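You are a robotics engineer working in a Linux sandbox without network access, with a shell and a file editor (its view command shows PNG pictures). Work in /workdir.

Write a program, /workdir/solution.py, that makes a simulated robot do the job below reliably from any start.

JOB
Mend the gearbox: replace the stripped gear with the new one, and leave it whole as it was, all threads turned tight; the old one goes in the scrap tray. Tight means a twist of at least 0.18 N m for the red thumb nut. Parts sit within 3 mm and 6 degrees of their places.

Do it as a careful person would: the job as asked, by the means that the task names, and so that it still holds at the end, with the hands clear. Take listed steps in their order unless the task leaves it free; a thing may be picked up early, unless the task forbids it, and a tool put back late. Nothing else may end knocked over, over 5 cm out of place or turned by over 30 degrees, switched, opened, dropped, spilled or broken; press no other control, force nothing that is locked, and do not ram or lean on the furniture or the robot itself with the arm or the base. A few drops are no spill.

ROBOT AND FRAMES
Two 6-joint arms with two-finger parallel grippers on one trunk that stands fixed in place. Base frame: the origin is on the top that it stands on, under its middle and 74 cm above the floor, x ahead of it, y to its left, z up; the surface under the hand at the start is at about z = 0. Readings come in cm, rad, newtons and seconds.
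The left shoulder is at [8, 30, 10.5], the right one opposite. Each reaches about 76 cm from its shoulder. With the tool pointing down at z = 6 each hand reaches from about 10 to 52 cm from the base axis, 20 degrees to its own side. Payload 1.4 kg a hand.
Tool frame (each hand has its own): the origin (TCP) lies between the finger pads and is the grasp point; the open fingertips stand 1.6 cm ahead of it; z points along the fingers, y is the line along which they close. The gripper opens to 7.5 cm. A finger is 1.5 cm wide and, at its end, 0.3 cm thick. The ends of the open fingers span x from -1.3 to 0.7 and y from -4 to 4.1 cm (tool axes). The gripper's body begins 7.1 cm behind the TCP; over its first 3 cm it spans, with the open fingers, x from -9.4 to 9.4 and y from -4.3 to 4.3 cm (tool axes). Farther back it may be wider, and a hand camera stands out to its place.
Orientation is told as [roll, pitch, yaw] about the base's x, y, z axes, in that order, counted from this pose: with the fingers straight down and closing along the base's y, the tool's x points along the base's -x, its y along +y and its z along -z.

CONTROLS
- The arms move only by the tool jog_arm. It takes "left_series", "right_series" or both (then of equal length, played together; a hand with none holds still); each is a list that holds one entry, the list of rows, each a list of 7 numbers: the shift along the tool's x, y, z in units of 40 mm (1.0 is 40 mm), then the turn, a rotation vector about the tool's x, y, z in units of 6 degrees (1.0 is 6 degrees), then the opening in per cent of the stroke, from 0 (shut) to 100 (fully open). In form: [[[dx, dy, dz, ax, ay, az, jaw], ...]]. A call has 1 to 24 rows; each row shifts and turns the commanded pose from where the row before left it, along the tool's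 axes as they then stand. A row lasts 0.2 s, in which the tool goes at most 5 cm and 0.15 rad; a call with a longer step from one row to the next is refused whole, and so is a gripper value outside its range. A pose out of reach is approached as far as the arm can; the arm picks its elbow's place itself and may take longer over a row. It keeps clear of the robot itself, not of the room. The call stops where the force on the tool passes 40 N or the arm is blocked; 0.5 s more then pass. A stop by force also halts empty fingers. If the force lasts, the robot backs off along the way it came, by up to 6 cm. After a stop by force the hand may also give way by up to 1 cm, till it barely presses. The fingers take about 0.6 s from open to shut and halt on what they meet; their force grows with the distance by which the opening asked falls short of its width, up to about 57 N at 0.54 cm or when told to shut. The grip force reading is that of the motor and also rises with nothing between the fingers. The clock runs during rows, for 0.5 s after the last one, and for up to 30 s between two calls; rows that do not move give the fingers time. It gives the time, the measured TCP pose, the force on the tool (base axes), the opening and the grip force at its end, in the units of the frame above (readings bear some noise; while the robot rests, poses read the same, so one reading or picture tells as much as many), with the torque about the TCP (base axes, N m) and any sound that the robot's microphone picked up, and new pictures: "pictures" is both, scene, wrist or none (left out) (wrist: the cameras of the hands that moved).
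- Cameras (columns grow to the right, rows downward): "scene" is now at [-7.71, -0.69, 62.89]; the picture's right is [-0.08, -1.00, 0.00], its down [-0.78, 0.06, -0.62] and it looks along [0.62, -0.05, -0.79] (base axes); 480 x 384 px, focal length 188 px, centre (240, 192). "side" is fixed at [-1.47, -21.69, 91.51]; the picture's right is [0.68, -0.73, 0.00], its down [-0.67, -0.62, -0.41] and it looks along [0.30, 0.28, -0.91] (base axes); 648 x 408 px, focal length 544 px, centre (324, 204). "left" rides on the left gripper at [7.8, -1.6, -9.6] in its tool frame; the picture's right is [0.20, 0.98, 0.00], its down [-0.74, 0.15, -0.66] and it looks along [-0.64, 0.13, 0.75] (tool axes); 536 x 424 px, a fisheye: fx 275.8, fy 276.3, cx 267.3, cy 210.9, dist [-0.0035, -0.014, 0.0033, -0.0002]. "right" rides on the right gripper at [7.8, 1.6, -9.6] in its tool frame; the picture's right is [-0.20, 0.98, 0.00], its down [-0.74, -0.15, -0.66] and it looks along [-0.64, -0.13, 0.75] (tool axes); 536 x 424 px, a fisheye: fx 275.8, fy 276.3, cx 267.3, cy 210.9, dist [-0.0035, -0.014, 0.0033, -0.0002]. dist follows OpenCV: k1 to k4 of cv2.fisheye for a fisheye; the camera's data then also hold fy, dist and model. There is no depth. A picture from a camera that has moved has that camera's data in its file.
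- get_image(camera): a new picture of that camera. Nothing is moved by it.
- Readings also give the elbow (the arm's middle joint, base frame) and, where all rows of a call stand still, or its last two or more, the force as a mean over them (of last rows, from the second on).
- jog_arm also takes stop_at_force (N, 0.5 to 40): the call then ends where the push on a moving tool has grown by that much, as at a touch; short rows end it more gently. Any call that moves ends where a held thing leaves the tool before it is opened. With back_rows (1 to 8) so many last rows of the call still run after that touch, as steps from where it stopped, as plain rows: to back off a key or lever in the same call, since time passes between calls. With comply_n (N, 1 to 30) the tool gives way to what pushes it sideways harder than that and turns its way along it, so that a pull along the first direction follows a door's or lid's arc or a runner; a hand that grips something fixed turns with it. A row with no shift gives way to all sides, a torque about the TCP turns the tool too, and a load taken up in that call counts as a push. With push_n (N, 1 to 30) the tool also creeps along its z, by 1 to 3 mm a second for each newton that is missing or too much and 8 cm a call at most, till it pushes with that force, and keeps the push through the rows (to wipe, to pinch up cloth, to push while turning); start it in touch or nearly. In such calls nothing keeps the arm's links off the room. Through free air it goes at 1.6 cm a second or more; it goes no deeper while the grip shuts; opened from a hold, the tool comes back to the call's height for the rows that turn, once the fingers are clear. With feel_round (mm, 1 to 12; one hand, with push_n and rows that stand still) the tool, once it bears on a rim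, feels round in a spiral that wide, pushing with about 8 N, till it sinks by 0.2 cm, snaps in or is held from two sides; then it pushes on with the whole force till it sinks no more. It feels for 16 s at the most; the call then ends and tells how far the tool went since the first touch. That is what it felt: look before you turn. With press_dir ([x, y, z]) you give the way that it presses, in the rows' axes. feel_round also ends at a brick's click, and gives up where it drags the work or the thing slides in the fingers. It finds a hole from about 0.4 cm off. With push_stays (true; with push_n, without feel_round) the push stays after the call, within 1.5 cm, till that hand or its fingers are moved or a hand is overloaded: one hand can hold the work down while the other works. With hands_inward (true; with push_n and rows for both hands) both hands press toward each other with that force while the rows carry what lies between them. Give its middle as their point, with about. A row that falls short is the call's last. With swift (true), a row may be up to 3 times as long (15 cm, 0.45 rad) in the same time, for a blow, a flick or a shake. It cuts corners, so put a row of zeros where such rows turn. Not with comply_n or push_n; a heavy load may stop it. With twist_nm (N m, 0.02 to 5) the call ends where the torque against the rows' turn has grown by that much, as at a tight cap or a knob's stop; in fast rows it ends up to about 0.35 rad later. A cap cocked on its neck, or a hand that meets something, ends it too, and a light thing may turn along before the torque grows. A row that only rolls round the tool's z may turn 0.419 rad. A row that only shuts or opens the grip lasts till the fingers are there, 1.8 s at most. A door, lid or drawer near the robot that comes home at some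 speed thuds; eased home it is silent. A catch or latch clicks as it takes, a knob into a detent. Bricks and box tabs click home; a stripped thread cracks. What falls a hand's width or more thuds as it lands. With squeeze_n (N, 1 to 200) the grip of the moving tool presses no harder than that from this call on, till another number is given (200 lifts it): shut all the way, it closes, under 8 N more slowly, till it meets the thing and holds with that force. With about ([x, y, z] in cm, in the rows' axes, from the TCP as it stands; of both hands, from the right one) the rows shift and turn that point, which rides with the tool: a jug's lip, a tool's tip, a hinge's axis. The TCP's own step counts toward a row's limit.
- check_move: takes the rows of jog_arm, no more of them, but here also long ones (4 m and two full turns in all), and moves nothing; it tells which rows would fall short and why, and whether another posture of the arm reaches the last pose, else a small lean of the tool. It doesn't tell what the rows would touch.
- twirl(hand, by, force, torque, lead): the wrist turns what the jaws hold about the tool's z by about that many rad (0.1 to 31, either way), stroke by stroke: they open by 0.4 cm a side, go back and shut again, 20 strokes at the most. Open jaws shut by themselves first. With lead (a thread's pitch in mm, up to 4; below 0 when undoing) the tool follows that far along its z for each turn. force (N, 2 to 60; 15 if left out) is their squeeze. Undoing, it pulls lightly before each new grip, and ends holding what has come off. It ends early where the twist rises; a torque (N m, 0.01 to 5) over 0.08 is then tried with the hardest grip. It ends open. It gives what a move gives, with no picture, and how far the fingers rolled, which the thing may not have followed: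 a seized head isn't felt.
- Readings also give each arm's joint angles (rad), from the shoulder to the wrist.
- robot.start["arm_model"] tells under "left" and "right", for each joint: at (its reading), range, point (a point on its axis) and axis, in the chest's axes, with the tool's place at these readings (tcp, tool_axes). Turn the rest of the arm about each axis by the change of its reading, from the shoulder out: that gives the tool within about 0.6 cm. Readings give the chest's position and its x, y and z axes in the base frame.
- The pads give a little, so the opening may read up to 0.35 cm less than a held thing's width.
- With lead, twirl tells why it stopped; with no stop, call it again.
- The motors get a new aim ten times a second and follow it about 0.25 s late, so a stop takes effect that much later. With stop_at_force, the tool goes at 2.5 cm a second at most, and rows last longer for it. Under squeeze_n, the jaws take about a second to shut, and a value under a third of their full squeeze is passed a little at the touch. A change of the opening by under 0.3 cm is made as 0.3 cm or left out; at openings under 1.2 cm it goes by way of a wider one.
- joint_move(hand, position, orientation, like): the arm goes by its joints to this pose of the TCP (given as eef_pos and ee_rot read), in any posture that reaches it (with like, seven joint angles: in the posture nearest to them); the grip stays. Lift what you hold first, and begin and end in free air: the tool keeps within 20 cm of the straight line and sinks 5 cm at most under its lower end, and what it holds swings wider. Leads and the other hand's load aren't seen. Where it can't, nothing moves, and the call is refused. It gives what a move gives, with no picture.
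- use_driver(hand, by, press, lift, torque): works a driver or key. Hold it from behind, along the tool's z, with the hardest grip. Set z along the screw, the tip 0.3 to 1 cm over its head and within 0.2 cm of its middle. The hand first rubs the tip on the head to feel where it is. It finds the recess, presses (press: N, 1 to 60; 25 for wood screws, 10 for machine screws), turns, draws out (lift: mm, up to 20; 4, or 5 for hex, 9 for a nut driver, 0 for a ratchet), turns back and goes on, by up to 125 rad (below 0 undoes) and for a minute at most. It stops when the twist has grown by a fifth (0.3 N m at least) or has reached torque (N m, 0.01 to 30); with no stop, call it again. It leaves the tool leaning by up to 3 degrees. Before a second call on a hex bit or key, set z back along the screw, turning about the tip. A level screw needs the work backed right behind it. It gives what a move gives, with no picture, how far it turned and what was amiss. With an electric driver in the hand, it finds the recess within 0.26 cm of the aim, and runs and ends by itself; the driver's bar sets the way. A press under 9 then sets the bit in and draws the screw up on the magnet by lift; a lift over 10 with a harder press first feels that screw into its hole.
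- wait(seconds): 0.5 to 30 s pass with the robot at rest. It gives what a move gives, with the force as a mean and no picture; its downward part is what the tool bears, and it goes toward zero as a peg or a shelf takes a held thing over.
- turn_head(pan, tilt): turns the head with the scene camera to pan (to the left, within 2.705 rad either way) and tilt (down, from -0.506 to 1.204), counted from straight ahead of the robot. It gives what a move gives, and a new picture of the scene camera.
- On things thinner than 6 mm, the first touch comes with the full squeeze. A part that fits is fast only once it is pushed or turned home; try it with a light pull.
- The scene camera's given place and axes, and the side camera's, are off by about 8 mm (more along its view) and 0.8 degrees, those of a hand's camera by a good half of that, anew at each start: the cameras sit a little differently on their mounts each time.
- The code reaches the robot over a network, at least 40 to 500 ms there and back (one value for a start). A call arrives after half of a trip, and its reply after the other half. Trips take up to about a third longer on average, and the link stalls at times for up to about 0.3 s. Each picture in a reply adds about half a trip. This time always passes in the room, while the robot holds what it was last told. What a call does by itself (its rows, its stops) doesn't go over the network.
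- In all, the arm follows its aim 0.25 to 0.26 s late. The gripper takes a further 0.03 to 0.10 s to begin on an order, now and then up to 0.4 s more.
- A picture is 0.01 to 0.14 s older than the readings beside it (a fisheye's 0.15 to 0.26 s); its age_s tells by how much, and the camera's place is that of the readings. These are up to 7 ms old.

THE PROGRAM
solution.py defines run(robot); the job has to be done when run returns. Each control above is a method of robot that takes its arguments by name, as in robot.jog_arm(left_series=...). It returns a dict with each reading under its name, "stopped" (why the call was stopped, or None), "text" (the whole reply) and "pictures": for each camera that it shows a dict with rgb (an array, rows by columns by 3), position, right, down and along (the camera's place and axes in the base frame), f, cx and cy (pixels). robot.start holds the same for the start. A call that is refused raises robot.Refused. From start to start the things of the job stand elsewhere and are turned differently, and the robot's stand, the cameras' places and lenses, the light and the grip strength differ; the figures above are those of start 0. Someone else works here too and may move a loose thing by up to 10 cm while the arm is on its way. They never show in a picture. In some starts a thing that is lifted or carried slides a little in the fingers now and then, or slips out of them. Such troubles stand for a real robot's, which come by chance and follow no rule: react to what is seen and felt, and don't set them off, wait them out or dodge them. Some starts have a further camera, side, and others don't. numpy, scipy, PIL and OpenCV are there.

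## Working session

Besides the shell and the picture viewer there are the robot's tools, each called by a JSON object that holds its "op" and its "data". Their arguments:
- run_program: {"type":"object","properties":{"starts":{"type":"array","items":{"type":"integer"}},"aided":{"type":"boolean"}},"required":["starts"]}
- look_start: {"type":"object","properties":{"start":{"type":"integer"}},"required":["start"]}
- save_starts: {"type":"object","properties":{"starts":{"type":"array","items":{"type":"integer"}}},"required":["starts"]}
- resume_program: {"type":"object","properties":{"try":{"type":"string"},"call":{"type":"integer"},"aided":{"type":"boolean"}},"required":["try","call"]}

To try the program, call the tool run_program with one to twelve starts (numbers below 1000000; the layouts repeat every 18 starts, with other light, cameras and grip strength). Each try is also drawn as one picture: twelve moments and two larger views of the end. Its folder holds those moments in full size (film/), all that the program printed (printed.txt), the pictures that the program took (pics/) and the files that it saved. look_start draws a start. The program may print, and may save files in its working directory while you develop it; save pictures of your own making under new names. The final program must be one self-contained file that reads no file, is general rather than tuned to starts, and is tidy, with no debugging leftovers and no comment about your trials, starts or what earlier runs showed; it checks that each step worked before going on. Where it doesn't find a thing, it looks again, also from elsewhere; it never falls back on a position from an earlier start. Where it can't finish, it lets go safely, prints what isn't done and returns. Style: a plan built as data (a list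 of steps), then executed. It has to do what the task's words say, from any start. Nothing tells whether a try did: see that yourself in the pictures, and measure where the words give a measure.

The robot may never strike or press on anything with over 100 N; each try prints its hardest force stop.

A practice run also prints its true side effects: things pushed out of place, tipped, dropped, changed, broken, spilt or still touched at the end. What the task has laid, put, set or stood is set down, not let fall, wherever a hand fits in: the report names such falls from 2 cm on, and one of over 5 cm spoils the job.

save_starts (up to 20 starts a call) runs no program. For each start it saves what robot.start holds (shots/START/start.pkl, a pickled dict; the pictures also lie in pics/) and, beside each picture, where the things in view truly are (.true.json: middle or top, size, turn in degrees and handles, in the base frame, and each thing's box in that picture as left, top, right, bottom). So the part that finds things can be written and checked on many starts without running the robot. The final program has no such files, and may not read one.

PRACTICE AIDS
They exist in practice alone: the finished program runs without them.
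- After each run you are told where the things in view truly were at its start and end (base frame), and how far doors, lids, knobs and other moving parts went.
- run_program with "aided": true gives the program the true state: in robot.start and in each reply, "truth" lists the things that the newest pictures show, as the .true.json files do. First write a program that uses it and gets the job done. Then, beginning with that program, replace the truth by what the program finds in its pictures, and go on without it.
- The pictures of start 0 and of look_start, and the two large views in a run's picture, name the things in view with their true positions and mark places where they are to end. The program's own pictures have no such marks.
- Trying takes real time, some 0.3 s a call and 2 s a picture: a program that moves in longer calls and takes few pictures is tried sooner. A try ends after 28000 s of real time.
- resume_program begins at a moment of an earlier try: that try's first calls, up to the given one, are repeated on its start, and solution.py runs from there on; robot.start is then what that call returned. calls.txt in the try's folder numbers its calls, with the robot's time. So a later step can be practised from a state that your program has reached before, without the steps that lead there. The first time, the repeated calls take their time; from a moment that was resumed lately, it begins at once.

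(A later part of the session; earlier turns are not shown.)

```bash
cd /workdir; mkdir -p dev; cat > dev/lay.py <<'E'
import json,pickle,glob,sys
for s in map(int,sys.argv[1:]):
    st=pickle.load(open(f'shots/{s}/start.pkl','rb'))
    seen={}
    for f in sorted(glob.glob(f'shots/{s}/pics/*.true.json')):
        for t in json.load(open(f))['things']:
            if 'centre' in t: seen[(t['name'],tuple(t['centre']))]=t
    print('==',s,list(st['pictures']),st['head pan, tilt'],st['left_eef_pos'],st['right_eef_pos'],st['chest position'], 'f',st['pictures']['scene']['f'],st['pictures']['left']['f'], st['pictures']['scene']['position'])
    oth=[]
    for (n,c),t in seen.items():
        if any(k in n for k in ['gear','nut','tray']): print('   ',n,c,t['size'],t['yaw'],t['foot_top_z'])
        else: oth.append((n,c))
    print('    others',oth)
E
python3 dev/lay.py 0 1 2 3 4 5 6 7 8 9 10 11 12 13 14 15 16 17
```

```text
== 0 ['scene', 'right', 'left', 'side'] [-0.082, 0.902] [39.69, 29.51, 11.24] [39.69, -29.56, 11.91] [0.01, 0.01, 10.51] f 188.5 275.8 [-7.71 -0.69 62.89]
    gearbox case (20.2, 0.3, 3.2) [21.6, 11.2, 6.4] -89.0 [0.0, 6.4]
    small gear (20.1, 5.1, 3.9) [3.2, 3.1, 2.4] -89.0 [2.7, 5.1]
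    large gear (20.3, -3.4, 3.9) [5.6, 5.5, 2.4] -89.0 [2.7, 5.1]
    new gear (26.1, -26.0, 1.6) [4.8, 4.7, 2.4] -102.0 [0.4, 2.8]
    gearbox cover (20.2, 0.3, 6.4) [19.2, 7.4, 2.3] -89.0 [5.2, 7.5]
    red thumb nut (20.0, 8.7, 6.4) [2.6, 2.6, 1.4] -89.0 [5.7, 7.1]
    red thumb nut (20.5, -8.1, 6.4) [2.6, 2.6, 1.4] -89.0 [5.7, 7.1]
    stripped gear (20.4, 1.5, 3.9) [4.8, 4.5, 2.4] -80.0 [2.7, 5.1]
    scrap tray (29.7, 20.9, 1.6) [13.0, 11.0, 3.2] -113.0 [0.0, 3.2]
    blue spares tray (27.8, -33.0, 0.5) [25.0, 20.0, 1.0] -110.0 [0.0, 1.0]
    gearbox leaflet (56.7, -5.5, 13.3) [42.0, 19.3, 26.5] -94.0 [0.0, 26.5]
    others [('green plug', (26.0, 43.2, 0.7)), ('blue plug', (20.7, 43.4, 0.7)), ('shirt basket', (34.0, -63.2, 4.0)), ('teal club t-shirt', (33.1, -64.2, 3.9))]
== 1 ['scene', 'right', 'left', 'side'] [-0.202, 1.038] [39.68, 29.53, 11.26] [39.72, -29.55, 11.88] [-0.01, -0.0, 10.5] f 179.7 275.8 [-8.9  -1.45 62.  ]
    gearbox case (21.0, -3.2, 3.2) [21.6, 11.2, 6.4] -86.0 [0.0, 6.4]
    small gear (20.7, 1.6, 3.9) [3.2, 3.1, 2.4] -86.0 [2.7, 5.1]
    large gear (21.3, -6.9, 3.9) [5.6, 5.5, 2.4] -86.0 [2.7, 5.1]
    new gear (26.2, -25.4, 1.6) [4.8, 4.7, 2.4] -78.0 [0.4, 2.8]
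    gearbox cover (21.0, -3.2, 6.4) [19.2, 7.4, 2.3] -86.0 [5.2, 7.5]
    red thumb nut (20.5, 5.2, 6.4) [2.6, 2.6, 1.4] -86.0 [5.7, 7.1]
    red thumb nut (21.6, -11.6, 6.4) [2.6, 2.6, 1.4] -86.0 [5.7, 7.1]
    stripped gear (21.1, -2.0, 3.9) [4.8, 4.5, 2.4] -78.0 [2.7, 5.1]
    blue spares tray (30.6, -31.1, 0.5) [25.0, 20.0, 1.0] -86.0 [0.0, 1.0]
    scrap tray (24.0, 23.1, 1.6) [13.0, 11.0, 3.2] -101.0 [0.0, 3.2]
    gearbox leaflet (56.4, 1.7, 13.3) [42.0, 19.3, 26.5] -99.0 [0.0, 26.5]
    others [('green plug', (26.0, 43.2, 0.7)), ('blue plug', (20.7, 43.4, 0.7)), ('yellow plug', (15.5, 43.2, 0.7)), ('shirt basket', (34.0, -63.2, 4.0))]
== 2 ['scene', 'right', 'left', 'side'] [-0.134, 0.963] [39.21, 29.46, 11.35] [39.61, -29.58, 11.92] [-0.0, 0.0, 10.5] f 186.2 275.8 [-8.28 -1.04 62.57]
    gearbox case (25.5, -2.4, 3.2) [21.6, 11.2, 6.4] -102.0 [0.0, 6.4]
    small gear (26.5, 2.3, 3.9) [3.2, 3.1, 2.4] -102.0 [2.7, 5.1]
    large gear (24.7, -6.0, 3.9) [5.6, 5.5, 2.4] -102.0 [2.7, 5.1]
    new gear (25.5, -29.0, 1.6) [4.8, 4.7, 2.4] -82.0 [0.4, 2.8]
    gearbox cover (25.5, -2.4, 6.4) [19.2, 7.4, 2.3] -102.0 [5.2, 7.5]
    red thumb nut (27.3, 5.8, 6.4) [2.6, 2.6, 1.4] -102.0 [5.7, 7.1]
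    red thumb nut (23.6, -10.6, 6.4) [2.6, 2.6, 1.4] -102.0 [5.7, 7.1]
    stripped gear (25.8, -1.3, 3.9) [4.8, 4.5, 2.4] -94.0 [2.7, 5.1]
    blue spares tray (29.5, -35.0, 0.5) [25.0, 20.0, 1.0] -90.0 [0.0, 1.0]
    scrap tray (28.5, 22.1, 1.6) [13.0, 11.0, 3.2] -55.0 [0.0, 3.2]
    gearbox leaflet (55.2, -12.7, 13.3) [42.0, 19.3, 26.5] -82.0 [0.0, 26.5]
    others [('green plug', (26.0, 43.2, 0.7)), ('blue plug', (20.7, 43.4, 0.7)), ('shirt basket', (34.0, -63.2, 4.0)), ('teal club t-shirt', (33.1, -64.2, 3.9))]
== 3 ['scene', 'right', 'left', 'side'] [-0.016, 0.981] [39.62, 29.52, 11.69] [39.64, -29.57, 12.36] [-0.01, -0.0, 10.48] f 247.0 275.8 [-8.34 -0.12 62.45]
    gearbox case (25.1, -2.9, 3.2) [21.6, 11.2, 6.4] -86.0 [0.0, 6.4]
    small gear (24.7, 1.9, 3.9) [3.2, 3.1, 2.4] -86.0 [2.7, 5.1]
    large gear (25.3, -6.6, 3.9) [5.6, 5.5, 2.4] -86.0 [2.7, 5.1]
    new gear (18.7, -24.2, 1.6) [4.8, 4.7, 2.4] -80.0 [0.4, 2.8]
    gearbox cover (25.1, -2.9, 6.4) [19.2, 7.4, 2.3] -86.0 [5.2, 7.5]
    red thumb nut (24.5, 5.5, 6.4) [2.6, 2.6, 1.4] -86.0 [5.7, 7.1]
    red thumb nut (25.6, -11.3, 6.4) [2.6, 2.6, 1.4] -86.0 [5.7, 7.1]
    stripped gear (25.1, -1.7, 3.9) [4.8, 4.5, 2.4] -78.0 [2.7, 5.1]
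    blue spares tray (22.9, -30.1, 0.5) [25.0, 20.0, 1.0] -88.0 [0.0, 1.0]
    gearbox leaflet (47.9, -8.7, 13.3) [42.0, 19.3, 26.5] -85.0 [0.0, 26.5]
    scrap tray (21.7, 20.6, 1.6) [13.0, 11.0, 3.2] -97.0 [0.0, 3.2]
    others [('green plug', (21.0, 43.2, 0.7)), ('yellow plug', (10.5, 43.2, 0.7)), ('shirt basket', (29.0, -63.2, 4.0)), ('teal club t-shirt', (28.1, -64.2, 3.9))]
== 4 ['scene', 'right', 'left', 'side'] [0.12, 0.92] [39.58, 29.55, 11.74] [39.69, -29.66, 11.89] [-0.01, -0.0, 10.5] f 196.0 275.8 [-7.99  0.97 62.92]
    gearbox case (23.7, -2.3, 3.2) [21.6, 11.2, 6.4] -147.0 [0.0, 6.4]
    small gear (27.7, 0.4, 3.9) [3.2, 3.1, 2.4] -147.0 [2.7, 5.1]
    large gear (20.6, -4.3, 3.9) [5.6, 5.5, 2.4] -147.0 [2.7, 5.1]
    new gear (26.6, -27.4, 1.6) [4.8, 4.7, 2.4] -91.0 [0.4, 2.8]
    gearbox cover (23.7, -2.3, 6.4) [19.2, 7.4, 2.3] -147.0 [5.2, 7.5]
    red thumb nut (30.7, 2.4, 6.4) [2.6, 2.6, 1.4] -147.0 [5.7, 7.1]
    red thumb nut (16.7, -6.9, 6.4) [2.6, 2.6, 1.4] -147.0 [5.7, 7.1]
    stripped gear (24.8, -1.7, 3.9) [4.8, 4.5, 2.4] -138.0 [2.7, 5.1]
    blue spares tray (29.6, -33.9, 0.5) [25.0, 20.0, 1.0] -99.0 [0.0, 1.0]
    scrap tray (26.4, 18.9, 1.6) [13.0, 11.0, 3.2] -100.0 [0.0, 3.2]
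    gearbox leaflet (55.0, -9.9, 13.3) [42.0, 19.3, 26.5] -96.0 [0.0, 26.5]
    others [('green plug', (26.0, 43.2, 0.7)), ('blue plug', (20.7, 43.4, 0.7)), ('shirt basket', (34.0, -63.2, 4.0)), ('teal club t-shirt', (33.1, -64.2, 3.9))]
== 5 ['scene', 'right', 'left', 'side'] [0.119, 1.0] [39.73, 29.59, 11.32] [39.8, -29.54, 11.96] [-0.01, -0.01, 10.49] f 229.3 275.8 [-8.52  0.89 62.29]
    gearbox case (30.6, 0.4, 3.2) [21.6, 11.2, 6.4] -115.0 [0.0, 6.4]
    small gear (32.6, 4.7, 3.9) [3.2, 3.1, 2.4] -115.0 [2.7, 5.1]
    large gear (29.0, -3.0, 3.9) [5.6, 5.5, 2.4] -115.0 [2.7, 5.1]
    new gear (26.1, -20.0, 1.6) [4.8, 4.7, 2.4] -83.0 [0.4, 2.8]
    gearbox cover (30.6, 0.4, 6.4) [19.2, 7.4, 2.3] -115.0 [5.2, 7.5]
    red thumb nut (34.1, 8.0, 6.4) [2.6, 2.6, 1.4] -115.0 [5.7, 7.1]
    red thumb nut (27.0, -7.3, 6.4) [2.6, 2.6, 1.4] -115.0 [5.7, 7.1]
    stripped gear (31.2, 1.4, 3.9) [4.8, 4.5, 2.4] -107.0 [2.7, 5.1]
    blue spares tray (30.0, -26.2, 0.5) [25.0, 20.0, 1.0] -92.0 [0.0, 1.0]
    scrap tray (28.3, 24.3, 1.6) [13.0, 11.0, 3.2] -115.0 [0.0, 3.2]
    others [('green plug', (26.0, 48.2, 0.7)), ('blue plug', (20.7, 48.4, 0.7)), ('shirt basket', (34.0, -58.2, 4.0)), ('teal club t-shirt', (33.1, -59.2, 3.9)), ('yellow plug', (15.5, 48.2, 0.7))]
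== 6 ['scene', 'right', 'left', 'side'] [-0.073, 1.115] [39.74, 29.49, 12.42] [39.54, -29.5, 12.55] [0.0, 0.01, 10.49] f 186.7 275.8 [-9.36 -0.49 61.48]
    gearbox case (15.8, -5.4, 3.2) [21.6, 11.2, 6.4] -116.0 [0.0, 6.4]
    small gear (17.9, -1.1, 3.9) [3.2, 3.1, 2.4] -116.0 [2.7, 5.1]
    large gear (14.2, -8.8, 3.9) [5.6, 5.5, 2.4] -116.0 [2.7, 5.1]
    new gear (22.9, -28.9, 1.6) [4.8, 4.7, 2.4] -81.0 [0.4, 2.8]
    gearbox cover (15.8, -5.4, 6.4) [19.2, 7.4, 2.3] -116.0 [5.2, 7.5]
    red thumb nut (19.4, 2.1, 6.4) [2.6, 2.6, 1.4] -116.0 [5.7, 7.1]
    red thumb nut (12.1, -13.0, 6.4) [2.6, 2.6, 1.4] -116.0 [5.7, 7.1]
    stripped gear (16.4, -4.4, 3.9) [4.8, 4.5, 2.4] -108.0 [2.7, 5.1]
    blue spares tray (27.0, -34.9, 0.5) [25.0, 20.0, 1.0] -89.0 [0.0, 1.0]
    scrap tray (28.4, 18.7, 1.6) [13.0, 11.0, 3.2] -122.0 [0.0, 3.2]
    gearbox leaflet (54.1, 4.6, 13.3) [42.0, 19.3, 26.5] -105.0 [0.0, 26.5]
    others [('green plug', (26.0, 43.2, 0.7)), ('blue plug', (20.7, 43.4, 0.7)), ('yellow plug', (15.5, 43.2, 0.7)), ('shirt basket', (34.0, -63.2, 4.0))]
== 7 ['scene', 'right', 'left', 'side'] [0.077, 1.101] [39.71, 29.59, 11.28] [39.72, -29.56, 11.9] [0.0, -0.01, 10.5] f 198.9 275.8 [-9.24  0.53 61.57]
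    gearbox case (21.0, -4.6, 3.2) [21.6, 11.2, 6.4] -115.0 [0.0, 6.4]
    small gear (23.0, -0.2, 3.9) [3.2, 3.1, 2.4] -115.0 [2.7, 5.1]
    large gear (19.5, -7.9, 3.9) [5.6, 5.5, 2.4] -115.0 [2.7, 5.1]
    new gear (23.1, -25.5, 1.6) [4.8, 4.7, 2.4] -79.0 [0.4, 2.8]
    gearbox cover (21.0, -4.6, 6.4) [19.2, 7.4, 2.3] -115.0 [5.2, 7.5]
    red thumb nut (24.6, 3.0, 6.4) [2.6, 2.6, 1.4] -115.0 [5.7, 7.1]
    red thumb nut (17.5, -12.2, 6.4) [2.6, 2.6, 1.4] -115.0 [5.7, 7.1]
    stripped gear (21.6, -3.6, 3.9) [4.8, 4.5, 2.4] -107.0 [2.7, 5.1]
    blue spares tray (27.3, -31.3, 0.5) [25.0, 20.0, 1.0] -87.0 [0.0, 1.0]
    scrap tray (27.4, 19.6, 1.6) [13.0, 11.0, 3.2] -101.0 [0.0, 3.2]
    gearbox leaflet (55.2, 5.3, 13.3) [42.0, 19.3, 26.5] -90.0 [0.0, 26.5]
    others [('green plug', (26.0, 43.2, 0.7)), ('blue plug', (20.7, 43.4, 0.7)), ('yellow plug', (15.5, 43.2, 0.7)), ('shirt basket', (34.0, -63.2, 4.0))]
== 8 ['scene', 'right', 'left', 'side'] [-0.084, 0.997] [39.7, 29.56, 11.12] [39.74, -29.57, 11.93] [-0.01, 0.02, 10.51] f 232.1 275.8 [-8.47 -0.64 62.32]
    gearbox case (33.3, -4.0, 3.2) [21.6, 11.2, 6.4] -82.0 [0.0, 6.4]
    small gear (32.7, 0.8, 3.9) [3.2, 3.1, 2.4] -82.0 [2.7, 5.1]
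    large gear (33.8, -7.6, 3.9) [5.6, 5.5, 2.4] -82.0 [2.7, 5.1]
    new gear (23.6, -28.9, 1.6) [4.8, 4.7, 2.4] -86.0 [0.4, 2.8]
    gearbox cover (33.3, -4.0, 6.4) [19.2, 7.4, 2.3] -82.0 [5.2, 7.5]
    red thumb nut (32.2, 4.3, 6.4) [2.6, 2.6, 1.4] -82.0 [5.7, 7.1]
    red thumb nut (34.4, -12.3, 6.4) [2.6, 2.6, 1.4] -82.0 [5.7, 7.1]
    stripped gear (33.3, -2.8, 3.9) [4.8, 4.5, 2.4] -74.0 [2.7, 5.1]
    blue spares tray (27.1, -35.2, 0.5) [25.0, 20.0, 1.0] -94.0 [0.0, 1.0]
    scrap tray (27.9, 17.8, 1.6) [13.0, 11.0, 3.2] -96.0 [0.0, 3.2]
    gearbox leaflet (53.2, -3.9, 13.3) [42.0, 19.3, 26.5] -89.0 [0.0, 26.5]
    others [('green plug', (26.0, 43.2, 0.7)), ('blue plug', (20.7, 43.4, 0.7)), ('shirt basket', (34.0, -63.2, 4.0)), ('teal club t-shirt', (33.1, -64.2, 3.9))]
== 9 ['scene', 'right', 'left', 'side'] [0.058, 0.983] [39.59, 29.51, 11.24] [39.6, -29.52, 11.9] [-0.01, 0.0, 10.51] f 198.6 275.8 [-8.36  0.44 62.43]
    gearbox case (19.2, -4.1, 3.2) [21.6, 11.2, 6.4] -111.0 [0.0, 6.4]
    small gear (20.9, 0.4, 3.9) [3.2, 3.1, 2.4] -111.0 [2.7, 5.1]
    large gear (17.9, -7.6, 3.9) [5.6, 5.5, 2.4] -111.0 [2.7, 5.1]
    new gear (25.8, -27.3, 1.6) [4.8, 4.7, 2.4] -81.0 [0.4, 2.8]
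    gearbox cover (19.2, -4.1, 6.4) [19.2, 7.4, 2.3] -111.0 [5.2, 7.5]
    red thumb nut (22.2, 3.8, 6.4) [2.6, 2.6, 1.4] -111.0 [5.7, 7.1]
    red thumb nut (16.2, -11.9, 6.4) [2.6, 2.6, 1.4] -111.0 [5.7, 7.1]
    stripped gear (19.7, -3.0, 3.9) [4.8, 4.5, 2.4] -103.0 [2.7, 5.1]
    blue spares tray (29.9, -33.2, 0.5) [25.0, 20.0, 1.0] -89.0 [0.0, 1.0]
    scrap tray (29.2, 16.9, 1.6) [13.0, 11.0, 3.2] -90.0 [0.0, 3.2]
    gearbox leaflet (57.2, 0.3, 13.3) [42.0, 19.3, 26.5] -93.0 [0.0, 26.5]
    others [('green plug', (26.0, 43.2, 0.7)), ('blue plug', (20.7, 43.4, 0.7)), ('yellow plug', (15.5, 43.2, 0.7)), ('shirt basket', (34.0, -63.2, 4.0))]
== 10 ['scene', 'right', 'left', 'side'] [0.021, 1.007] [39.66, 29.56, 11.28] [39.79, -29.6, 11.9] [-0.0, -0.02, 10.51] f 226.0 275.8 [-8.51  0.16 62.25]
    gearbox case (28.5, -3.9, 3.2) [21.6, 11.2, 6.4] -108.0 [0.0, 6.4]
    small gear (30.0, 0.6, 3.9) [3.2, 3.1, 2.4] -108.0 [2.7, 5.1]
    large gear (27.4, -7.4, 3.9) [5.6, 5.5, 2.4] -108.0 [2.7, 5.1]
    new gear (24.5, -29.7, 1.6) [4.8, 4.7, 2.4] -78.0 [0.4, 2.8]
    gearbox cover (28.5, -3.9, 6.4) [19.2, 7.4, 2.3] -108.0 [5.2, 7.5]
    red thumb nut (31.2, 4.1, 6.4) [2.6, 2.6, 1.4] -108.0 [5.7, 7.1]
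    red thumb nut (25.9, -11.9, 6.4) [2.6, 2.6, 1.4] -108.0 [5.7, 7.1]
    stripped gear (29.0, -2.9, 3.9) [4.8, 4.5, 2.4] -100.0 [2.7, 5.1]
    blue spares tray (28.9, -35.4, 0.5) [25.0, 20.0, 1.0] -86.0 [0.0, 1.0]
    scrap tray (23.6, 21.1, 1.6) [13.0, 11.0, 3.2] -72.0 [0.0, 3.2]
    gearbox leaflet (52.1, 4.7, 13.3) [42.0, 19.3, 26.5] -95.0 [0.0, 26.5]
    others [('green plug', (26.0, 43.2, 0.7)), ('blue plug', (20.7, 43.4, 0.7)), ('shirt basket', (34.0, -63.2, 4.0)), ('teal club t-shirt', (33.1, -64.2, 3.9))]
== 11 ['scene', 'right', 'left', 'side'] [0.061, 1.187] [39.73, 29.5, 11.26] [39.85, -29.57, 11.9] [0.0, -0.01, 10.5] f 243.2 275.8 [-9.93  0.37 61.02]
    gearbox case (25.2, 3.0, 3.2) [21.6, 11.2, 6.4] -96.0 [0.0, 6.4]
    small gear (25.7, 7.8, 3.9) [3.2, 3.1, 2.4] -96.0 [2.7, 5.1]
    large gear (24.9, -0.7, 3.9) [5.6, 5.5, 2.4] -96.0 [2.7, 5.1]
    new gear (25.1, -21.9, 1.6) [4.8, 4.7, 2.4] -92.0 [0.4, 2.8]
    gearbox cover (25.2, 3.0, 6.4) [19.2, 7.4, 2.3] -96.0 [5.2, 7.5]
    red thumb nut (26.0, 11.4, 6.4) [2.6, 2.6, 1.4] -96.0 [5.7, 7.1]
    red thumb nut (24.4, -5.4, 6.4) [2.6, 2.6, 1.4] -96.0 [5.7, 7.1]
    stripped gear (25.5, 4.1, 3.9) [4.8, 4.5, 2.4] -87.0 [2.7, 5.1]
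    blue spares tray (27.9, -28.5, 0.5) [25.0, 20.0, 1.0] -101.0 [0.0, 1.0]
    scrap tray (23.8, 28.0, 1.6) [13.0, 11.0, 3.2] -121.0 [0.0, 3.2]
    gearbox leaflet (55.6, -5.6, 13.3) [42.0, 19.3, 26.5] -78.0 [0.0, 26.5]
    others [('green plug', (26.0, 48.2, 0.7)), ('blue plug', (20.7, 48.4, 0.7)), ('shirt basket', (34.0, -58.2, 4.0)), ('teal club t-shirt', (33.1, -59.2, 3.9))]
== 12 ['scene', 'right', 'left', 'side'] [-0.051, 0.949] [39.82, 29.51, 11.08] [39.62, -29.59, 11.91] [0.01, 0.01, 10.51] f 179.9 275.8 [-8.13 -0.39 62.69]
    gearbox case (33.3, -1.0, 3.2) [21.6, 11.2, 6.4] -74.0 [0.0, 6.4]
    small gear (32.0, 3.6, 3.9) [3.2, 3.1, 2.4] -74.0 [2.7, 5.1]
    large gear (34.4, -4.6, 3.9) [5.6, 5.5, 2.4] -74.0 [2.7, 5.1]
    new gear (23.5, -23.5, 1.6) [4.8, 4.7, 2.4] -72.0 [0.4, 2.8]
    gearbox cover (33.3, -1.0, 6.4) [19.2, 7.4, 2.3] -74.0 [5.2, 7.5]
    red thumb nut (31.0, 7.0, 6.4) [2.6, 2.6, 1.4] -74.0 [5.7, 7.1]
    red thumb nut (35.7, -9.1, 6.4) [2.6, 2.6, 1.4] -74.0 [5.7, 7.1]
    stripped gear (33.1, 0.2, 3.9) [4.8, 4.5, 2.4] -65.0 [2.7, 5.1]
    scrap tray (31.6, 21.2, 1.6) [13.0, 11.0, 3.2] -105.0 [0.0, 3.2]
    blue spares tray (28.5, -28.7, 0.5) [25.0, 20.0, 1.0] -80.0 [0.0, 1.0]
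    gearbox leaflet (56.3, -13.7, 13.3) [42.0, 19.3, 26.5] -91.0 [0.0, 26.5]
    others [('green plug', (26.0, 43.2, 0.7)), ('blue plug', (20.7, 43.4, 0.7)), ('yellow plug', (15.5, 43.2, 0.7)), ('shirt basket', (34.0, -63.2, 4.0))]
== 13 ['scene', 'right', 'left', 'side'] [-0.099, 1.018] [39.7, 29.57, 11.28] [39.77, -29.53, 11.91] [-0.01, -0.0, 10.5] f 212.0 275.8 [-8.64 -0.73 62.16]
    gearbox case (34.2, -7.0, 3.2) [21.6, 11.2, 6.4] -98.0 [0.0, 6.4]
    small gear (35.0, -2.3, 3.9) [3.2, 3.1, 2.4] -98.0 [2.7, 5.1]
    large gear (33.7, -10.7, 3.9) [5.6, 5.5, 2.4] -98.0 [2.7, 5.1]
    new gear (25.8, -28.1, 1.6) [4.8, 4.7, 2.4] -83.0 [0.4, 2.8]
    gearbox cover (34.2, -7.0, 6.4) [19.2, 7.4, 2.3] -98.0 [5.2, 7.5]
    red thumb nut (35.5, 1.3, 6.4) [2.6, 2.6, 1.4] -98.0 [5.7, 7.1]
    red thumb nut (33.0, -15.4, 6.4) [2.6, 2.6, 1.4] -98.0 [5.7, 7.1]
    stripped gear (34.6, -5.9, 3.9) [4.8, 4.5, 2.4] -90.0 [2.7, 5.1]
    blue spares tray (29.7, -34.2, 0.5) [25.0, 20.0, 1.0] -91.0 [0.0, 1.0]
    scrap tray (31.1, 18.7, 1.6) [13.0, 11.0, 3.2] -59.0 [0.0, 3.2]
    gearbox leaflet (56.4, -8.5, 13.3) [42.0, 19.3, 26.5] -92.0 [0.0, 26.5]
    others [('green plug', (26.0, 43.2, 0.7)), ('blue plug', (20.7, 43.4, 0.7)), ('yellow plug', (15.5, 43.2, 0.7)), ('shirt basket', (34.0, -63.2, 4.0))]
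== 14 ['scene', 'right', 'left', 'side'] [-0.051, 1.105] [39.9, 29.53, 11.32] [39.83, -29.58, 11.87] [0.01, -0.01, 10.49] f 180.0 275.8 [-9.27 -0.34 61.54]
    gearbox case (21.9, -6.7, 3.2) [21.6, 11.2, 6.4] -95.0 [0.0, 6.4]
    small gear (22.3, -1.9, 3.9) [3.2, 3.1, 2.4] -95.0 [2.7, 5.1]
    large gear (21.6, -10.4, 3.9) [5.6, 5.5, 2.4] -95.0 [2.7, 5.1]
    new gear (25.3, -27.5, 1.6) [4.8, 4.7, 2.4] -78.0 [0.4, 2.8]
    gearbox cover (21.9, -6.7, 6.4) [19.2, 7.4, 2.3] -95.0 [5.2, 7.5]
    red thumb nut (22.6, 1.7, 6.4) [2.6, 2.6, 1.4] -95.0 [5.7, 7.1]
    red thumb nut (21.2, -15.1, 6.4) [2.6, 2.6, 1.4] -95.0 [5.7, 7.1]
    stripped gear (22.1, -5.6, 3.9) [4.8, 4.5, 2.4] -86.0 [2.7, 5.1]
    blue spares tray (29.7, -33.2, 0.5) [25.0, 20.0, 1.0] -86.0 [0.0, 1.0]
    scrap tray (26.9, 19.5, 1.6) [13.0, 11.0, 3.2] -78.0 [0.0, 3.2]
    gearbox leaflet (54.6, -10.1, 13.3) [42.0, 19.3, 26.5] -84.0 [0.0, 26.5]
    others [('green plug', (26.0, 43.2, 0.7)), ('blue plug', (20.7, 43.4, 0.7)), ('shirt basket', (34.0, -63.2, 4.0)), ('teal club t-shirt', (33.1, -64.2, 3.9))]
== 15 ['scene', 'right', 'left', 'side'] [-0.093, 1.021] [39.76, 29.58, 11.49] [39.49, -29.58, 12.14] [-0.0, 0.01, 10.49] f 182.5 275.8 [-8.66 -0.69 62.14]
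    gearbox case (27.8, -1.7, 3.2) [21.6, 11.2, 6.4] -129.0 [0.0, 6.4]
    small gear (30.8, 2.0, 3.9) [3.2, 3.1, 2.4] -129.0 [2.7, 5.1]
    large gear (25.5, -4.6, 3.9) [5.6, 5.5, 2.4] -129.0 [2.7, 5.1]
    new gear (23.1, -25.9, 1.6) [4.8, 4.7, 2.4] -81.0 [0.4, 2.8]
    gearbox cover (27.8, -1.7, 6.4) [19.2, 7.4, 2.3] -129.0 [5.2, 7.5]
    red thumb nut (33.1, 4.8, 6.4) [2.6, 2.6, 1.4] -129.0 [5.7, 7.1]
    red thumb nut (22.5, -8.2, 6.4) [2.6, 2.6, 1.4] -129.0 [5.7, 7.1]
    stripped gear (28.6, -0.9, 3.9) [4.8, 4.5, 2.4] -121.0 [2.7, 5.1]
    blue spares tray (27.2, -31.8, 0.5) [25.0, 20.0, 1.0] -89.0 [0.0, 1.0]
    scrap tray (28.0, 22.3, 1.6) [13.0, 11.0, 3.2] -58.0 [0.0, 3.2]
    gearbox leaflet (57.5, -10.2, 13.3) [42.0, 19.3, 26.5] -81.0 [0.0, 26.5]
    others [('green plug', (26.0, 43.2, 0.7)), ('blue plug', (20.7, 43.4, 0.7)), ('yellow plug', (15.5, 43.2, 0.7)), ('shirt basket', (34.0, -63.2, 4.0))]
== 16 ['scene', 'right', 'left', 'side'] [-0.103, 0.976] [39.6, 29.51, 11.63] [39.57, -29.54, 12.3] [-0.01, -0.01, 10.51] f 189.0 275.8 [-8.34 -0.79 62.48]
    gearbox case (12.4, -7.7, 3.2) [21.6, 11.2, 6.4] -94.0 [0.0, 6.4]
    small gear (12.7, -2.9, 3.9) [3.2, 3.1, 2.4] -94.0 [2.7, 5.1]
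    large gear (12.2, -11.4, 3.9) [5.6, 5.5, 2.4] -94.0 [2.7, 5.1]
    new gear (24.6, -28.1, 1.6) [4.8, 4.7, 2.4] -78.0 [0.4, 2.8]
    gearbox cover (12.4, -7.7, 6.4) [19.2, 7.4, 2.3] -94.0 [5.2, 7.5]
    red thumb nut (13.0, 0.7, 6.4) [2.6, 2.6, 1.4] -94.0 [5.7, 7.1]
    red thumb nut (11.9, -16.1, 6.4) [2.6, 2.6, 1.4] -94.0 [5.7, 7.1]
    stripped gear (12.6, -6.5, 3.9) [4.8, 4.5, 2.4] -85.0 [2.7, 5.1]
    blue spares tray (29.1, -33.8, 0.5) [25.0, 20.0, 1.0] -86.0 [0.0, 1.0]
    scrap tray (25.8, 17.1, 1.6) [13.0, 11.0, 3.2] -101.0 [0.0, 3.2]
    gearbox leaflet (55.5, 7.1, 13.3) [42.0, 19.3, 26.5] -107.0 [0.0, 26.5]
    others [('green plug', (26.0, 43.2, 0.7)), ('blue plug', (20.7, 43.4, 0.7)), ('shirt basket', (34.0, -63.2, 4.0)), ('teal club t-shirt', (33.1, -64.2, 3.9))]
== 17 ['scene', 'right', 'left', 'side'] [-0.243, 1.0] [39.72, 29.59, 11.3] [39.64, -29.53, 11.93] [-0.0, -0.0, 10.51] f 181.2 275.8 [-8.69 -1.8  62.29]
    gearbox case (20.3, -3.0, 3.2) [21.6, 11.2, 6.4] -32.0 [0.0, 6.4]
    small gear (16.3, -0.4, 3.9) [3.2, 3.1, 2.4] -32.0 [2.7, 5.1]
    large gear (23.5, -4.9, 3.9) [5.6, 5.5, 2.4] -32.0 [2.7, 5.1]
    new gear (26.7, -23.3, 1.6) [4.8, 4.7, 2.4] -84.0 [0.4, 2.8]
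    gearbox cover (20.3, -3.0, 6.4) [19.2, 7.4, 2.3] -32.0 [5.2, 7.5]
    red thumb nut (13.2, 1.5, 6.4) [2.6, 2.6, 1.4] -32.0 [5.7, 7.1]
    red thumb nut (27.4, -7.4, 6.4) [2.6, 2.6, 1.4] -32.0 [5.7, 7.1]
    stripped gear (19.4, -2.2, 3.9) [4.8, 4.5, 2.4] -24.0 [2.7, 5.1]
    blue spares tray (30.4, -29.4, 0.5) [25.0, 20.0, 1.0] -92.0 [0.0, 1.0]
    scrap tray (28.9, 19.1, 1.6) [13.0, 11.0, 3.2] -95.0 [0.0, 3.2]
    gearbox leaflet (56.3, -0.2, 13.3) [42.0, 19.3, 26.5] -92.0 [0.0, 26.5]
    others [('green plug', (26.0, 43.2, 0.7)), ('blue plug', (20.7, 43.4, 0.7)), ('shirt basket', (34.0, -63.2, 4.0)), ('teal club t-shirt', (33.1, -64.2, 3.9))]
```

```bash
cd /workdir; python3 -c "
from PIL import Image
import os
for part in range(3):
    im=Image.new('RGB',(480*3,384*2))
    for i in range(6):
        im.paste(Image.open(f'shots/{part*6+i}/pics/000_scene.png'),((i%3)*480,(i//3)*384))
    im.save(f'dev/scenes{part}.png')
im=Image.open('shots/0/pics/000_side.png'); im.crop((220,0,648,360)).resize((428*3,360*3),Image.LANCZOS).save('dev/side0.png')
"
```

```text
(no output)
```

View /workdir/dev/scenes0.png

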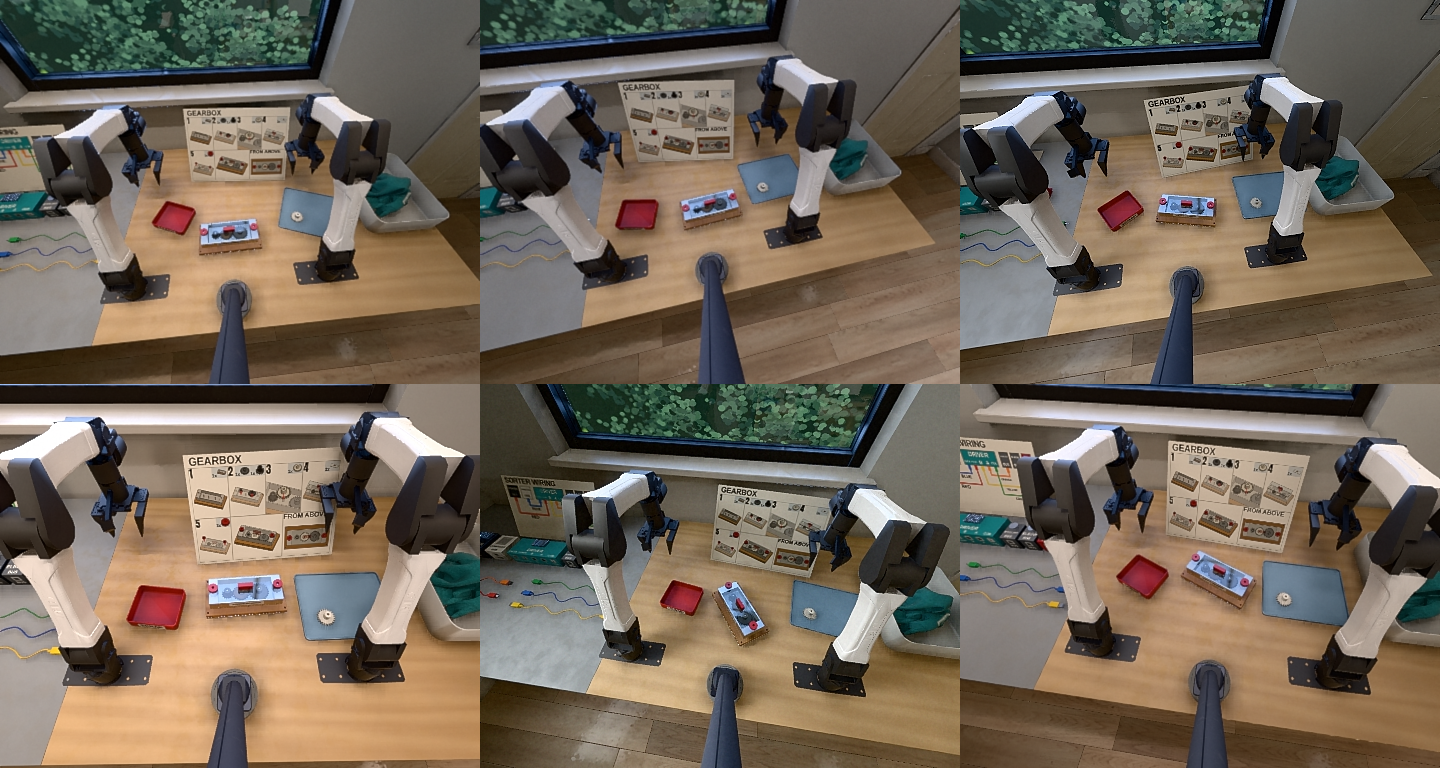

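View /workdir/dev/side0.png

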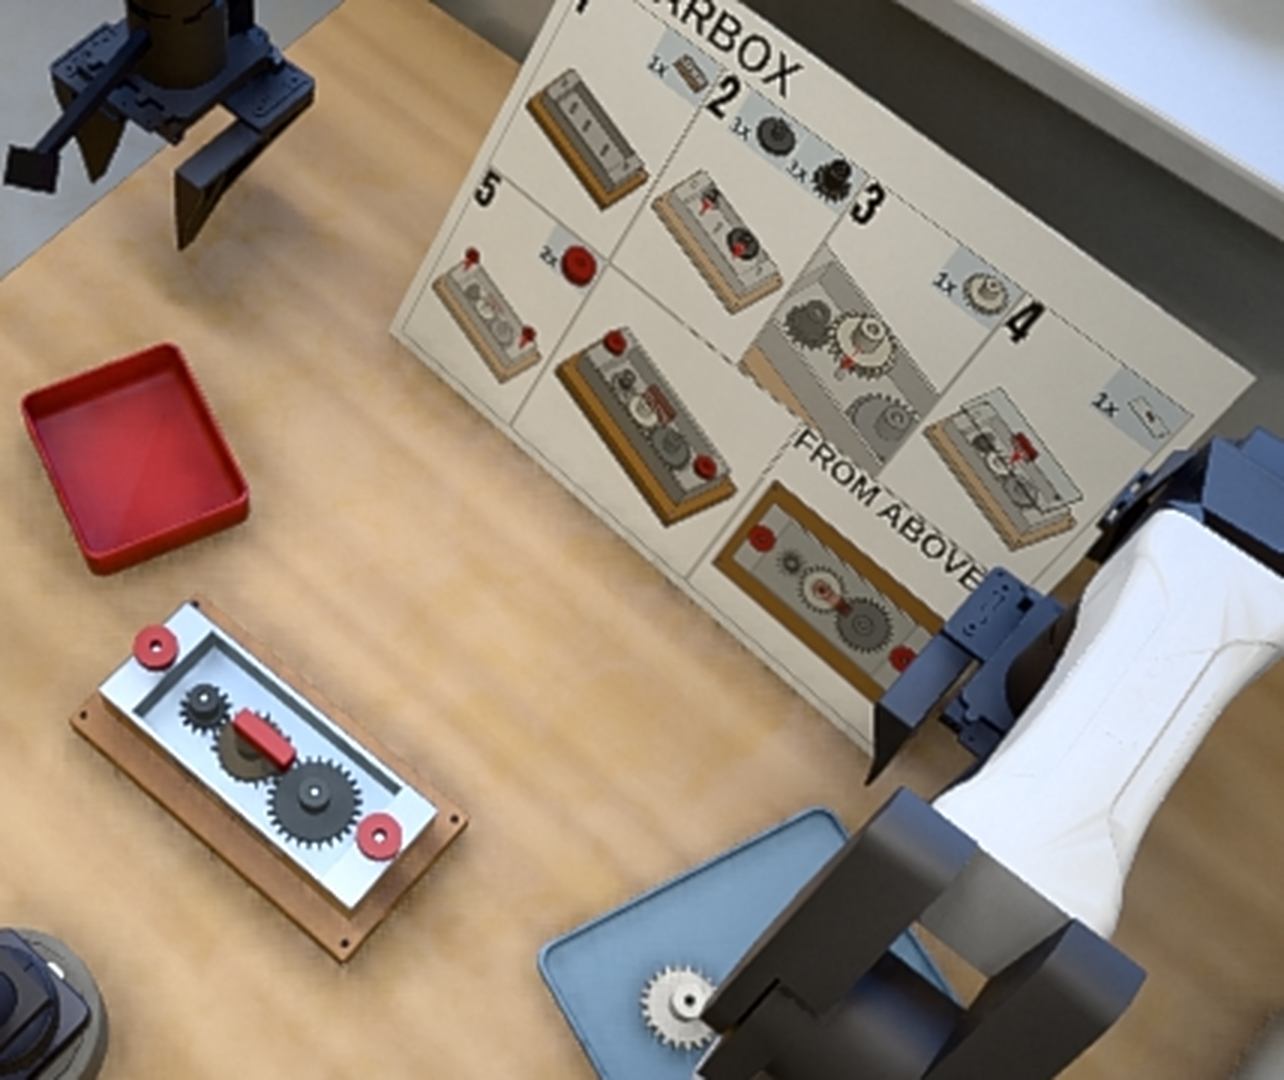

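```bash
cd /workdir; cat > dev/base.py <<'E'
import numpy as np, pickle, time
from scipy.spatial.transform import Rotation as Rot
R0=np.diag([-1.,1.,-1.])
def T_(R,p):
    T=np.eye(4);T[:3,:3]=R;T[:3,3]=p;return T
def pose(rd,h): return T_(Rot.from_euler('xyz',rd[h+'_ee_rot']).as_matrix()@R0,rd[h+'_eef_pos'])
def down(p,yaw,pitch=0,roll=0): return T_(Rot.from_euler('xyz',[roll,pitch,yaw],degrees=True).as_matrix()@R0,p)
class Log:
    def __init__(s,robot):
        s.r=robot;s.log=[('start',{},robot.start)];s.last=robot.start;s.start=robot.start;s.Refused=robot.Refused
    def __getattr__(s,n):
        f=getattr(s.r,n)
        def g(**k):
            o=f(**k);s.log.append((n,k,o))
            if 'left_eef_pos' in o: s.last=o
            return o
        return g
    def save(s): pickle.dump(s.log,open('log.pkl','wb'))
def rows_between(A,B,jaw,step=3.0,ang=0.12,nmin=1):
    d=B[:3,3]-A[:3,3];rv=Rot.from_matrix(A[:3,:3].T@B[:3,:3]).as_rotvec()
    n=max(nmin,int(np.ceil(max(np.linalg.norm(d)/step,np.linalg.norm(rv)/ang))))
    rows=[];R=A[:3,:3]
    for i in range(n):
        rows.append([*map(float,R.T@d/n/4),*map(float,np.degrees(rv/n)/6),float(jaw)])
        R=R@Rot.from_rotvec(rv/n).as_matrix()
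    return rows
class Arm:
    def __init__(s,r,h):
        s.r=r;s.h=h;s.cmd=pose(r.last,h);s.jaw=100
    def pose(s): return pose(s.r.last,s.h)
    def jog(s,rows,**k):
        for i in range(0,len(rows),24):
            o=s.r.jog_arm(**{s.h+'_series':[rows[i:i+24]]},**k)
            if o['stopped']: print('STOP',o['stopped']);break
        return o
    def go(s,B,step=3.0,ang=0.12,nmin=1,**k):
        o=s.jog(rows_between(s.cmd,B,s.jaw,step,ang,nmin),**k);s.cmd=B.copy();return o
    def err(s,B):
        P=s.pose();return np.round(P[:3,3]-B[:3,3],2),np.round(np.degrees(Rot.from_matrix(P[:3,:3]@B[:3,:3].T).as_rotvec()),2)
def thing(rd,n): return [t for t in rd['truth'] if t['name']==n and 'centre' in t]
E
cat > dev/e1.py <<'E'
def run(robot):
    r=Log(robot)
    try: main(r)
    finally: r.save()
def main(r):
    print(type(r.start['truth']), str(r.start['truth'])[:300])
    g=thing(r.start,'gearbox case')[0];c=np.array(g['centre']);c[2]=0
    for h,s in (('right',1),('left',-1)):
        a=Arm(r,h);home=a.cmd.copy()
        a.go(T_(home[:3,:3],home[:3,3]+[-5,0,8]))
        for (dx,dy,z,yaw,pitch) in [(0,-8,16,70,0),(0,-8.4,10,90,0),(0,0,11,90,0),(0,0,11,30,0),(0,3,14,90,20),(4,0,14,45,25),(3,0,12,0,0)]:
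            B=down(c+[dx,dy*s,z],yaw*s,pitch)
            o=a.go(B);print(h,a.err(B),o[h+'_force'],o[h+'_joint angles'])
            o=r.wait(seconds=0.5);print('   ',a.err(B))
            o=r.get_image(camera=h)
        print(o['text'])
        B=down(c+[0,-4*s,13],70*s);a.go(B);print(a.err(B))
        for ax in range(3):
            for d in [0.1]*6+[-0.1]*12+[0.1]*6:
                B=B.copy();B[ax,3]+=d;o=a.go(B);print(ax,np.round(B[:3,3],2),o[h+'_eef_pos'],a.err(B),o[h+'_force'],o[h+'_joint angles'])
        print(o['text'])
        a.go(T_(home[:3,:3],home[:3,3]+[-5,0,8]))
        for j in (100,50,20,0):
            a.jaw=j;o=a.go(a.cmd,nmin=3);print(o[h+'_width'],o[h+'_grasp_force']);r.get_image(camera=h)
E
cat dev/base.py dev/e1.py > solution.py
```

```text
(no output)
```

{"op": "run_program", "data": {"starts": [0], "aided": true}}

```text
start 0: the program ran to its end; ended at 263 s after 208 calls; force stops 1, the hardest at 40 N; side effects: none; picture: runs/003_start0/film.png
truly, at the start (base frame, cm): gearbox case middle [20.2, 0.3, 3.2], turned -89.0 degrees; small gear middle [20.1, 5.1, 3.9], turned -89.0 degrees; large gear middle [20.3, -3.4, 3.9], turned -89.0 degrees; new gear middle [26.1, -26.0, 1.6], turned -102.0 degrees; gearbox cover middle [20.2, 0.3, 6.4], turned -89.0 degrees; red thumb nut middle [20.0, 8.7, 6.4], turned -89.0 degrees; red thumb nut middle [20.5, -8.1, 6.4], turned -89.0 degrees; stripped gear middle [20.4, 1.5, 3.9], turned -80.0 degrees; scrap tray top [29.7, 20.9, 0.4], turned -113.0 degrees; scrap tray middle [29.7, 20.9, 1.6], turned -113.0 degrees; blue spares tray middle [27.8, -33.0, 0.5], turned -110.0 degrees; green plug middle [26.0, 43.2, 0.7], turned 180.0 degrees; blue plug middle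 [20.7, 43.4, 0.7], turned -180.0 degrees; gearbox leaflet middle [56.7, -5.5, 13.3], turned -94.0 degrees; shirt basket middle [34.0, -63.2, 4.0], turned 180.0 degrees; teal club t-shirt middle [33.1, -64.2, 3.9], its own corners (two of the hem, then the upper outer ends) [[41.2, -64.7, 0.6], [33.6, -66.5, 0.5], [31.5, -54.4, 0.5], [39.2, -71.5, 0.7]], the middle of its top edge [23.9, -58.9, 0.6], 17% lying open
truly, at the end (base frame, cm): gearbox case middle [20.1, 0.6, 3.2], turned -89.0 degrees; small gear middle [20.0, 5.3, 3.9], turned -89.0 degrees; large gear middle [20.2, -3.1, 3.9], turned -89.0 degrees; new gear middle [26.1, -26.0, 1.6], turned -102.0 degrees; gearbox cover middle [20.1, 0.6, 6.4], turned -89.0 degrees; red thumb nut middle [19.9, 9.0, 6.4], turned -93.0 degrees; red thumb nut middle [20.3, -7.8, 6.4], turned -89.0 degrees; stripped gear middle [20.3, 1.7, 3.9], turned -80.0 degrees; scrap tray top [29.7, 20.9, 0.4], turned -113.0 degrees; yellow plug middle [15.5, 43.2, 0.7], turned 180.0 degrees; blue plug middle [20.7, 43.4, 0.7], turned -180.0 degrees; green plug middle [26.0, 43.2, 0.7], turned 180.0 degrees; blue spares tray middle [27.8, -33.0, 0.5], turned -110.0 degrees; scrap tray middle [29.7, 20.9, 1.6], turned -113.0 degrees; gearbox leaflet middle [56.7, -5.5, 13.3], turned -94.0 degrees
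.01, 2.01, 8.81] (array([ 2.81, -2.29, -3.89]), array([-18.59, -14.24,  33.1 ])) [7.0, -2.1, 5.8] [1.058, 0.037, 0.0, 1.939, 0.796, 1.737, 0.391]
2 [20.2  4.3 12.6] [23.01, 2.01, 8.8] (array([ 2.81, -2.29, -3.8 ]), array([-18.59, -14.24,  33.1 ])) [6.8, -0.9, 7.1] [1.058, 0.037, 0.0, 1.941, 0.794, 1.737, 0.391]
2 [20.2  4.3 12.5] [23.01, 2.01, 8.79] (array([ 2.81, -2.29, -3.71]), array([-18.75, -14.22,  33.07])) [7.9, -0.6, 7.1] [1.058, 0.035, 0.0, 1.943, 0.792, 1.737, 0.391]
2 [20.2  4.3 12.4] [23.01, 2.01, 8.79] (array([ 2.81, -2.29, -3.61]), array([-18.75, -14.22,  33.07])) [7.3, -2.5, 8.2] [1.058, 0.035, 0.0, 1.943, 0.792, 1.737, 0.391]
2 [20.2  4.3 12.5] [23.01, 2.01, 8.79] (array([ 2.81, -2.29, -3.71]), array([-18.75, -14.22,  33.07])) [6.0, -2.0, 6.9] [1.058, 0.035, 0.0, 1.943, 0.792, 1.737, 0.391]
2 [20.2  4.3 12.6] [23.01, 2.02, 8.79] (array([ 2.81, -2.28, -3.81]), array([-18.75, -14.22,  33.07])) [6.8, -1.9, 6.4] [1.058, 0.035, 0.0, 1.943, 0.792, 1.737, 0.391]
2 [20.2  4.3 12.7] [23.01, 2.02, 8.79] (array([ 2.81, -2.28, -3.91]), array([-18.75, -14.22,  33.07])) [6.6, -1.2, 6.4] [1.058, 0.035, 0.0, 1.943, 0.792, 1.737, 0.391]
2 [20.2  4.3 12.8] [23.01, 2.02, 8.79] (array([ 2.81, -2.28, -4.01]), array([-18.75, -14.22,  33.07])) [7.2, -1.7, 4.9] [1.058, 0.035, 0.0, 1.943, 0.792, 1.737, 0.391]
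2 [20.2  4.3 12.9] [23.02, 2.02, 8.79] (array([ 2.82, -2.28, -4.11]), array([-18.75, -14.22,  33.07])) [7.0, -1.9, 4.4] [1.058, 0.035, 0.0, 1.943, 0.792, 1.737, 0.391]
2 [20.2  4.3 13. ] [23.02, 2.03, 8.79] (array([ 2.82, -2.27, -4.21]), array([-18.75, -14.22,  33.07])) [6.7, -1.5, 4.6] [1.058, 0.035, 0.0, 1.943, 0.792, 1.735, 0.391]
time_s: 250.4
left_eef_pos: [23.02, 2.03, 8.79]
left_ee_rot: [0.003, -0.405, -0.637]
left_force: [6.7, -1.5, 4.6]
left_ft_torque: [-0.16, 0.02, 0.28]
left_width: 7.48
left_grasp_force: 0.0
left_joint angles: [1.058, 0.035, 0.0, 1.943, 0.792, 1.735, 0.391]
left_elbow: [7.39, 27.49, 36.89]
right_eef_pos: [15.29, -22.09, 8.19]
right_ee_rot: [0.192, -0.122, -0.253]
right_force: [0.0, -0.3, 0.3]
right_ft_torque: [0.01, -0.01, 0.01]
right_width: 0.0
right_grasp_force: 44.3
right_joint angles: [0.377, -0.705, 0.0, 2.454, 1.182, 1.487, 0.627]
right_elbow: [-8.1, -35.59, 30.61]
left joints allow a turn about the tool's z of: [2.618, -1.745]
chest position: [0.01, 0.01, 10.51]
chest axes: [[1.0, 0.0, 0.0], [0.0, 1.0, 0.0], [0.0, 0.0, 1.0]]
head pan, tilt: [-0.082, 0.902]
stops so far: 1, the hardest at 40 N
7.5 0.1
3.81 0.0
1.5 0.0
0.0 42.9
```

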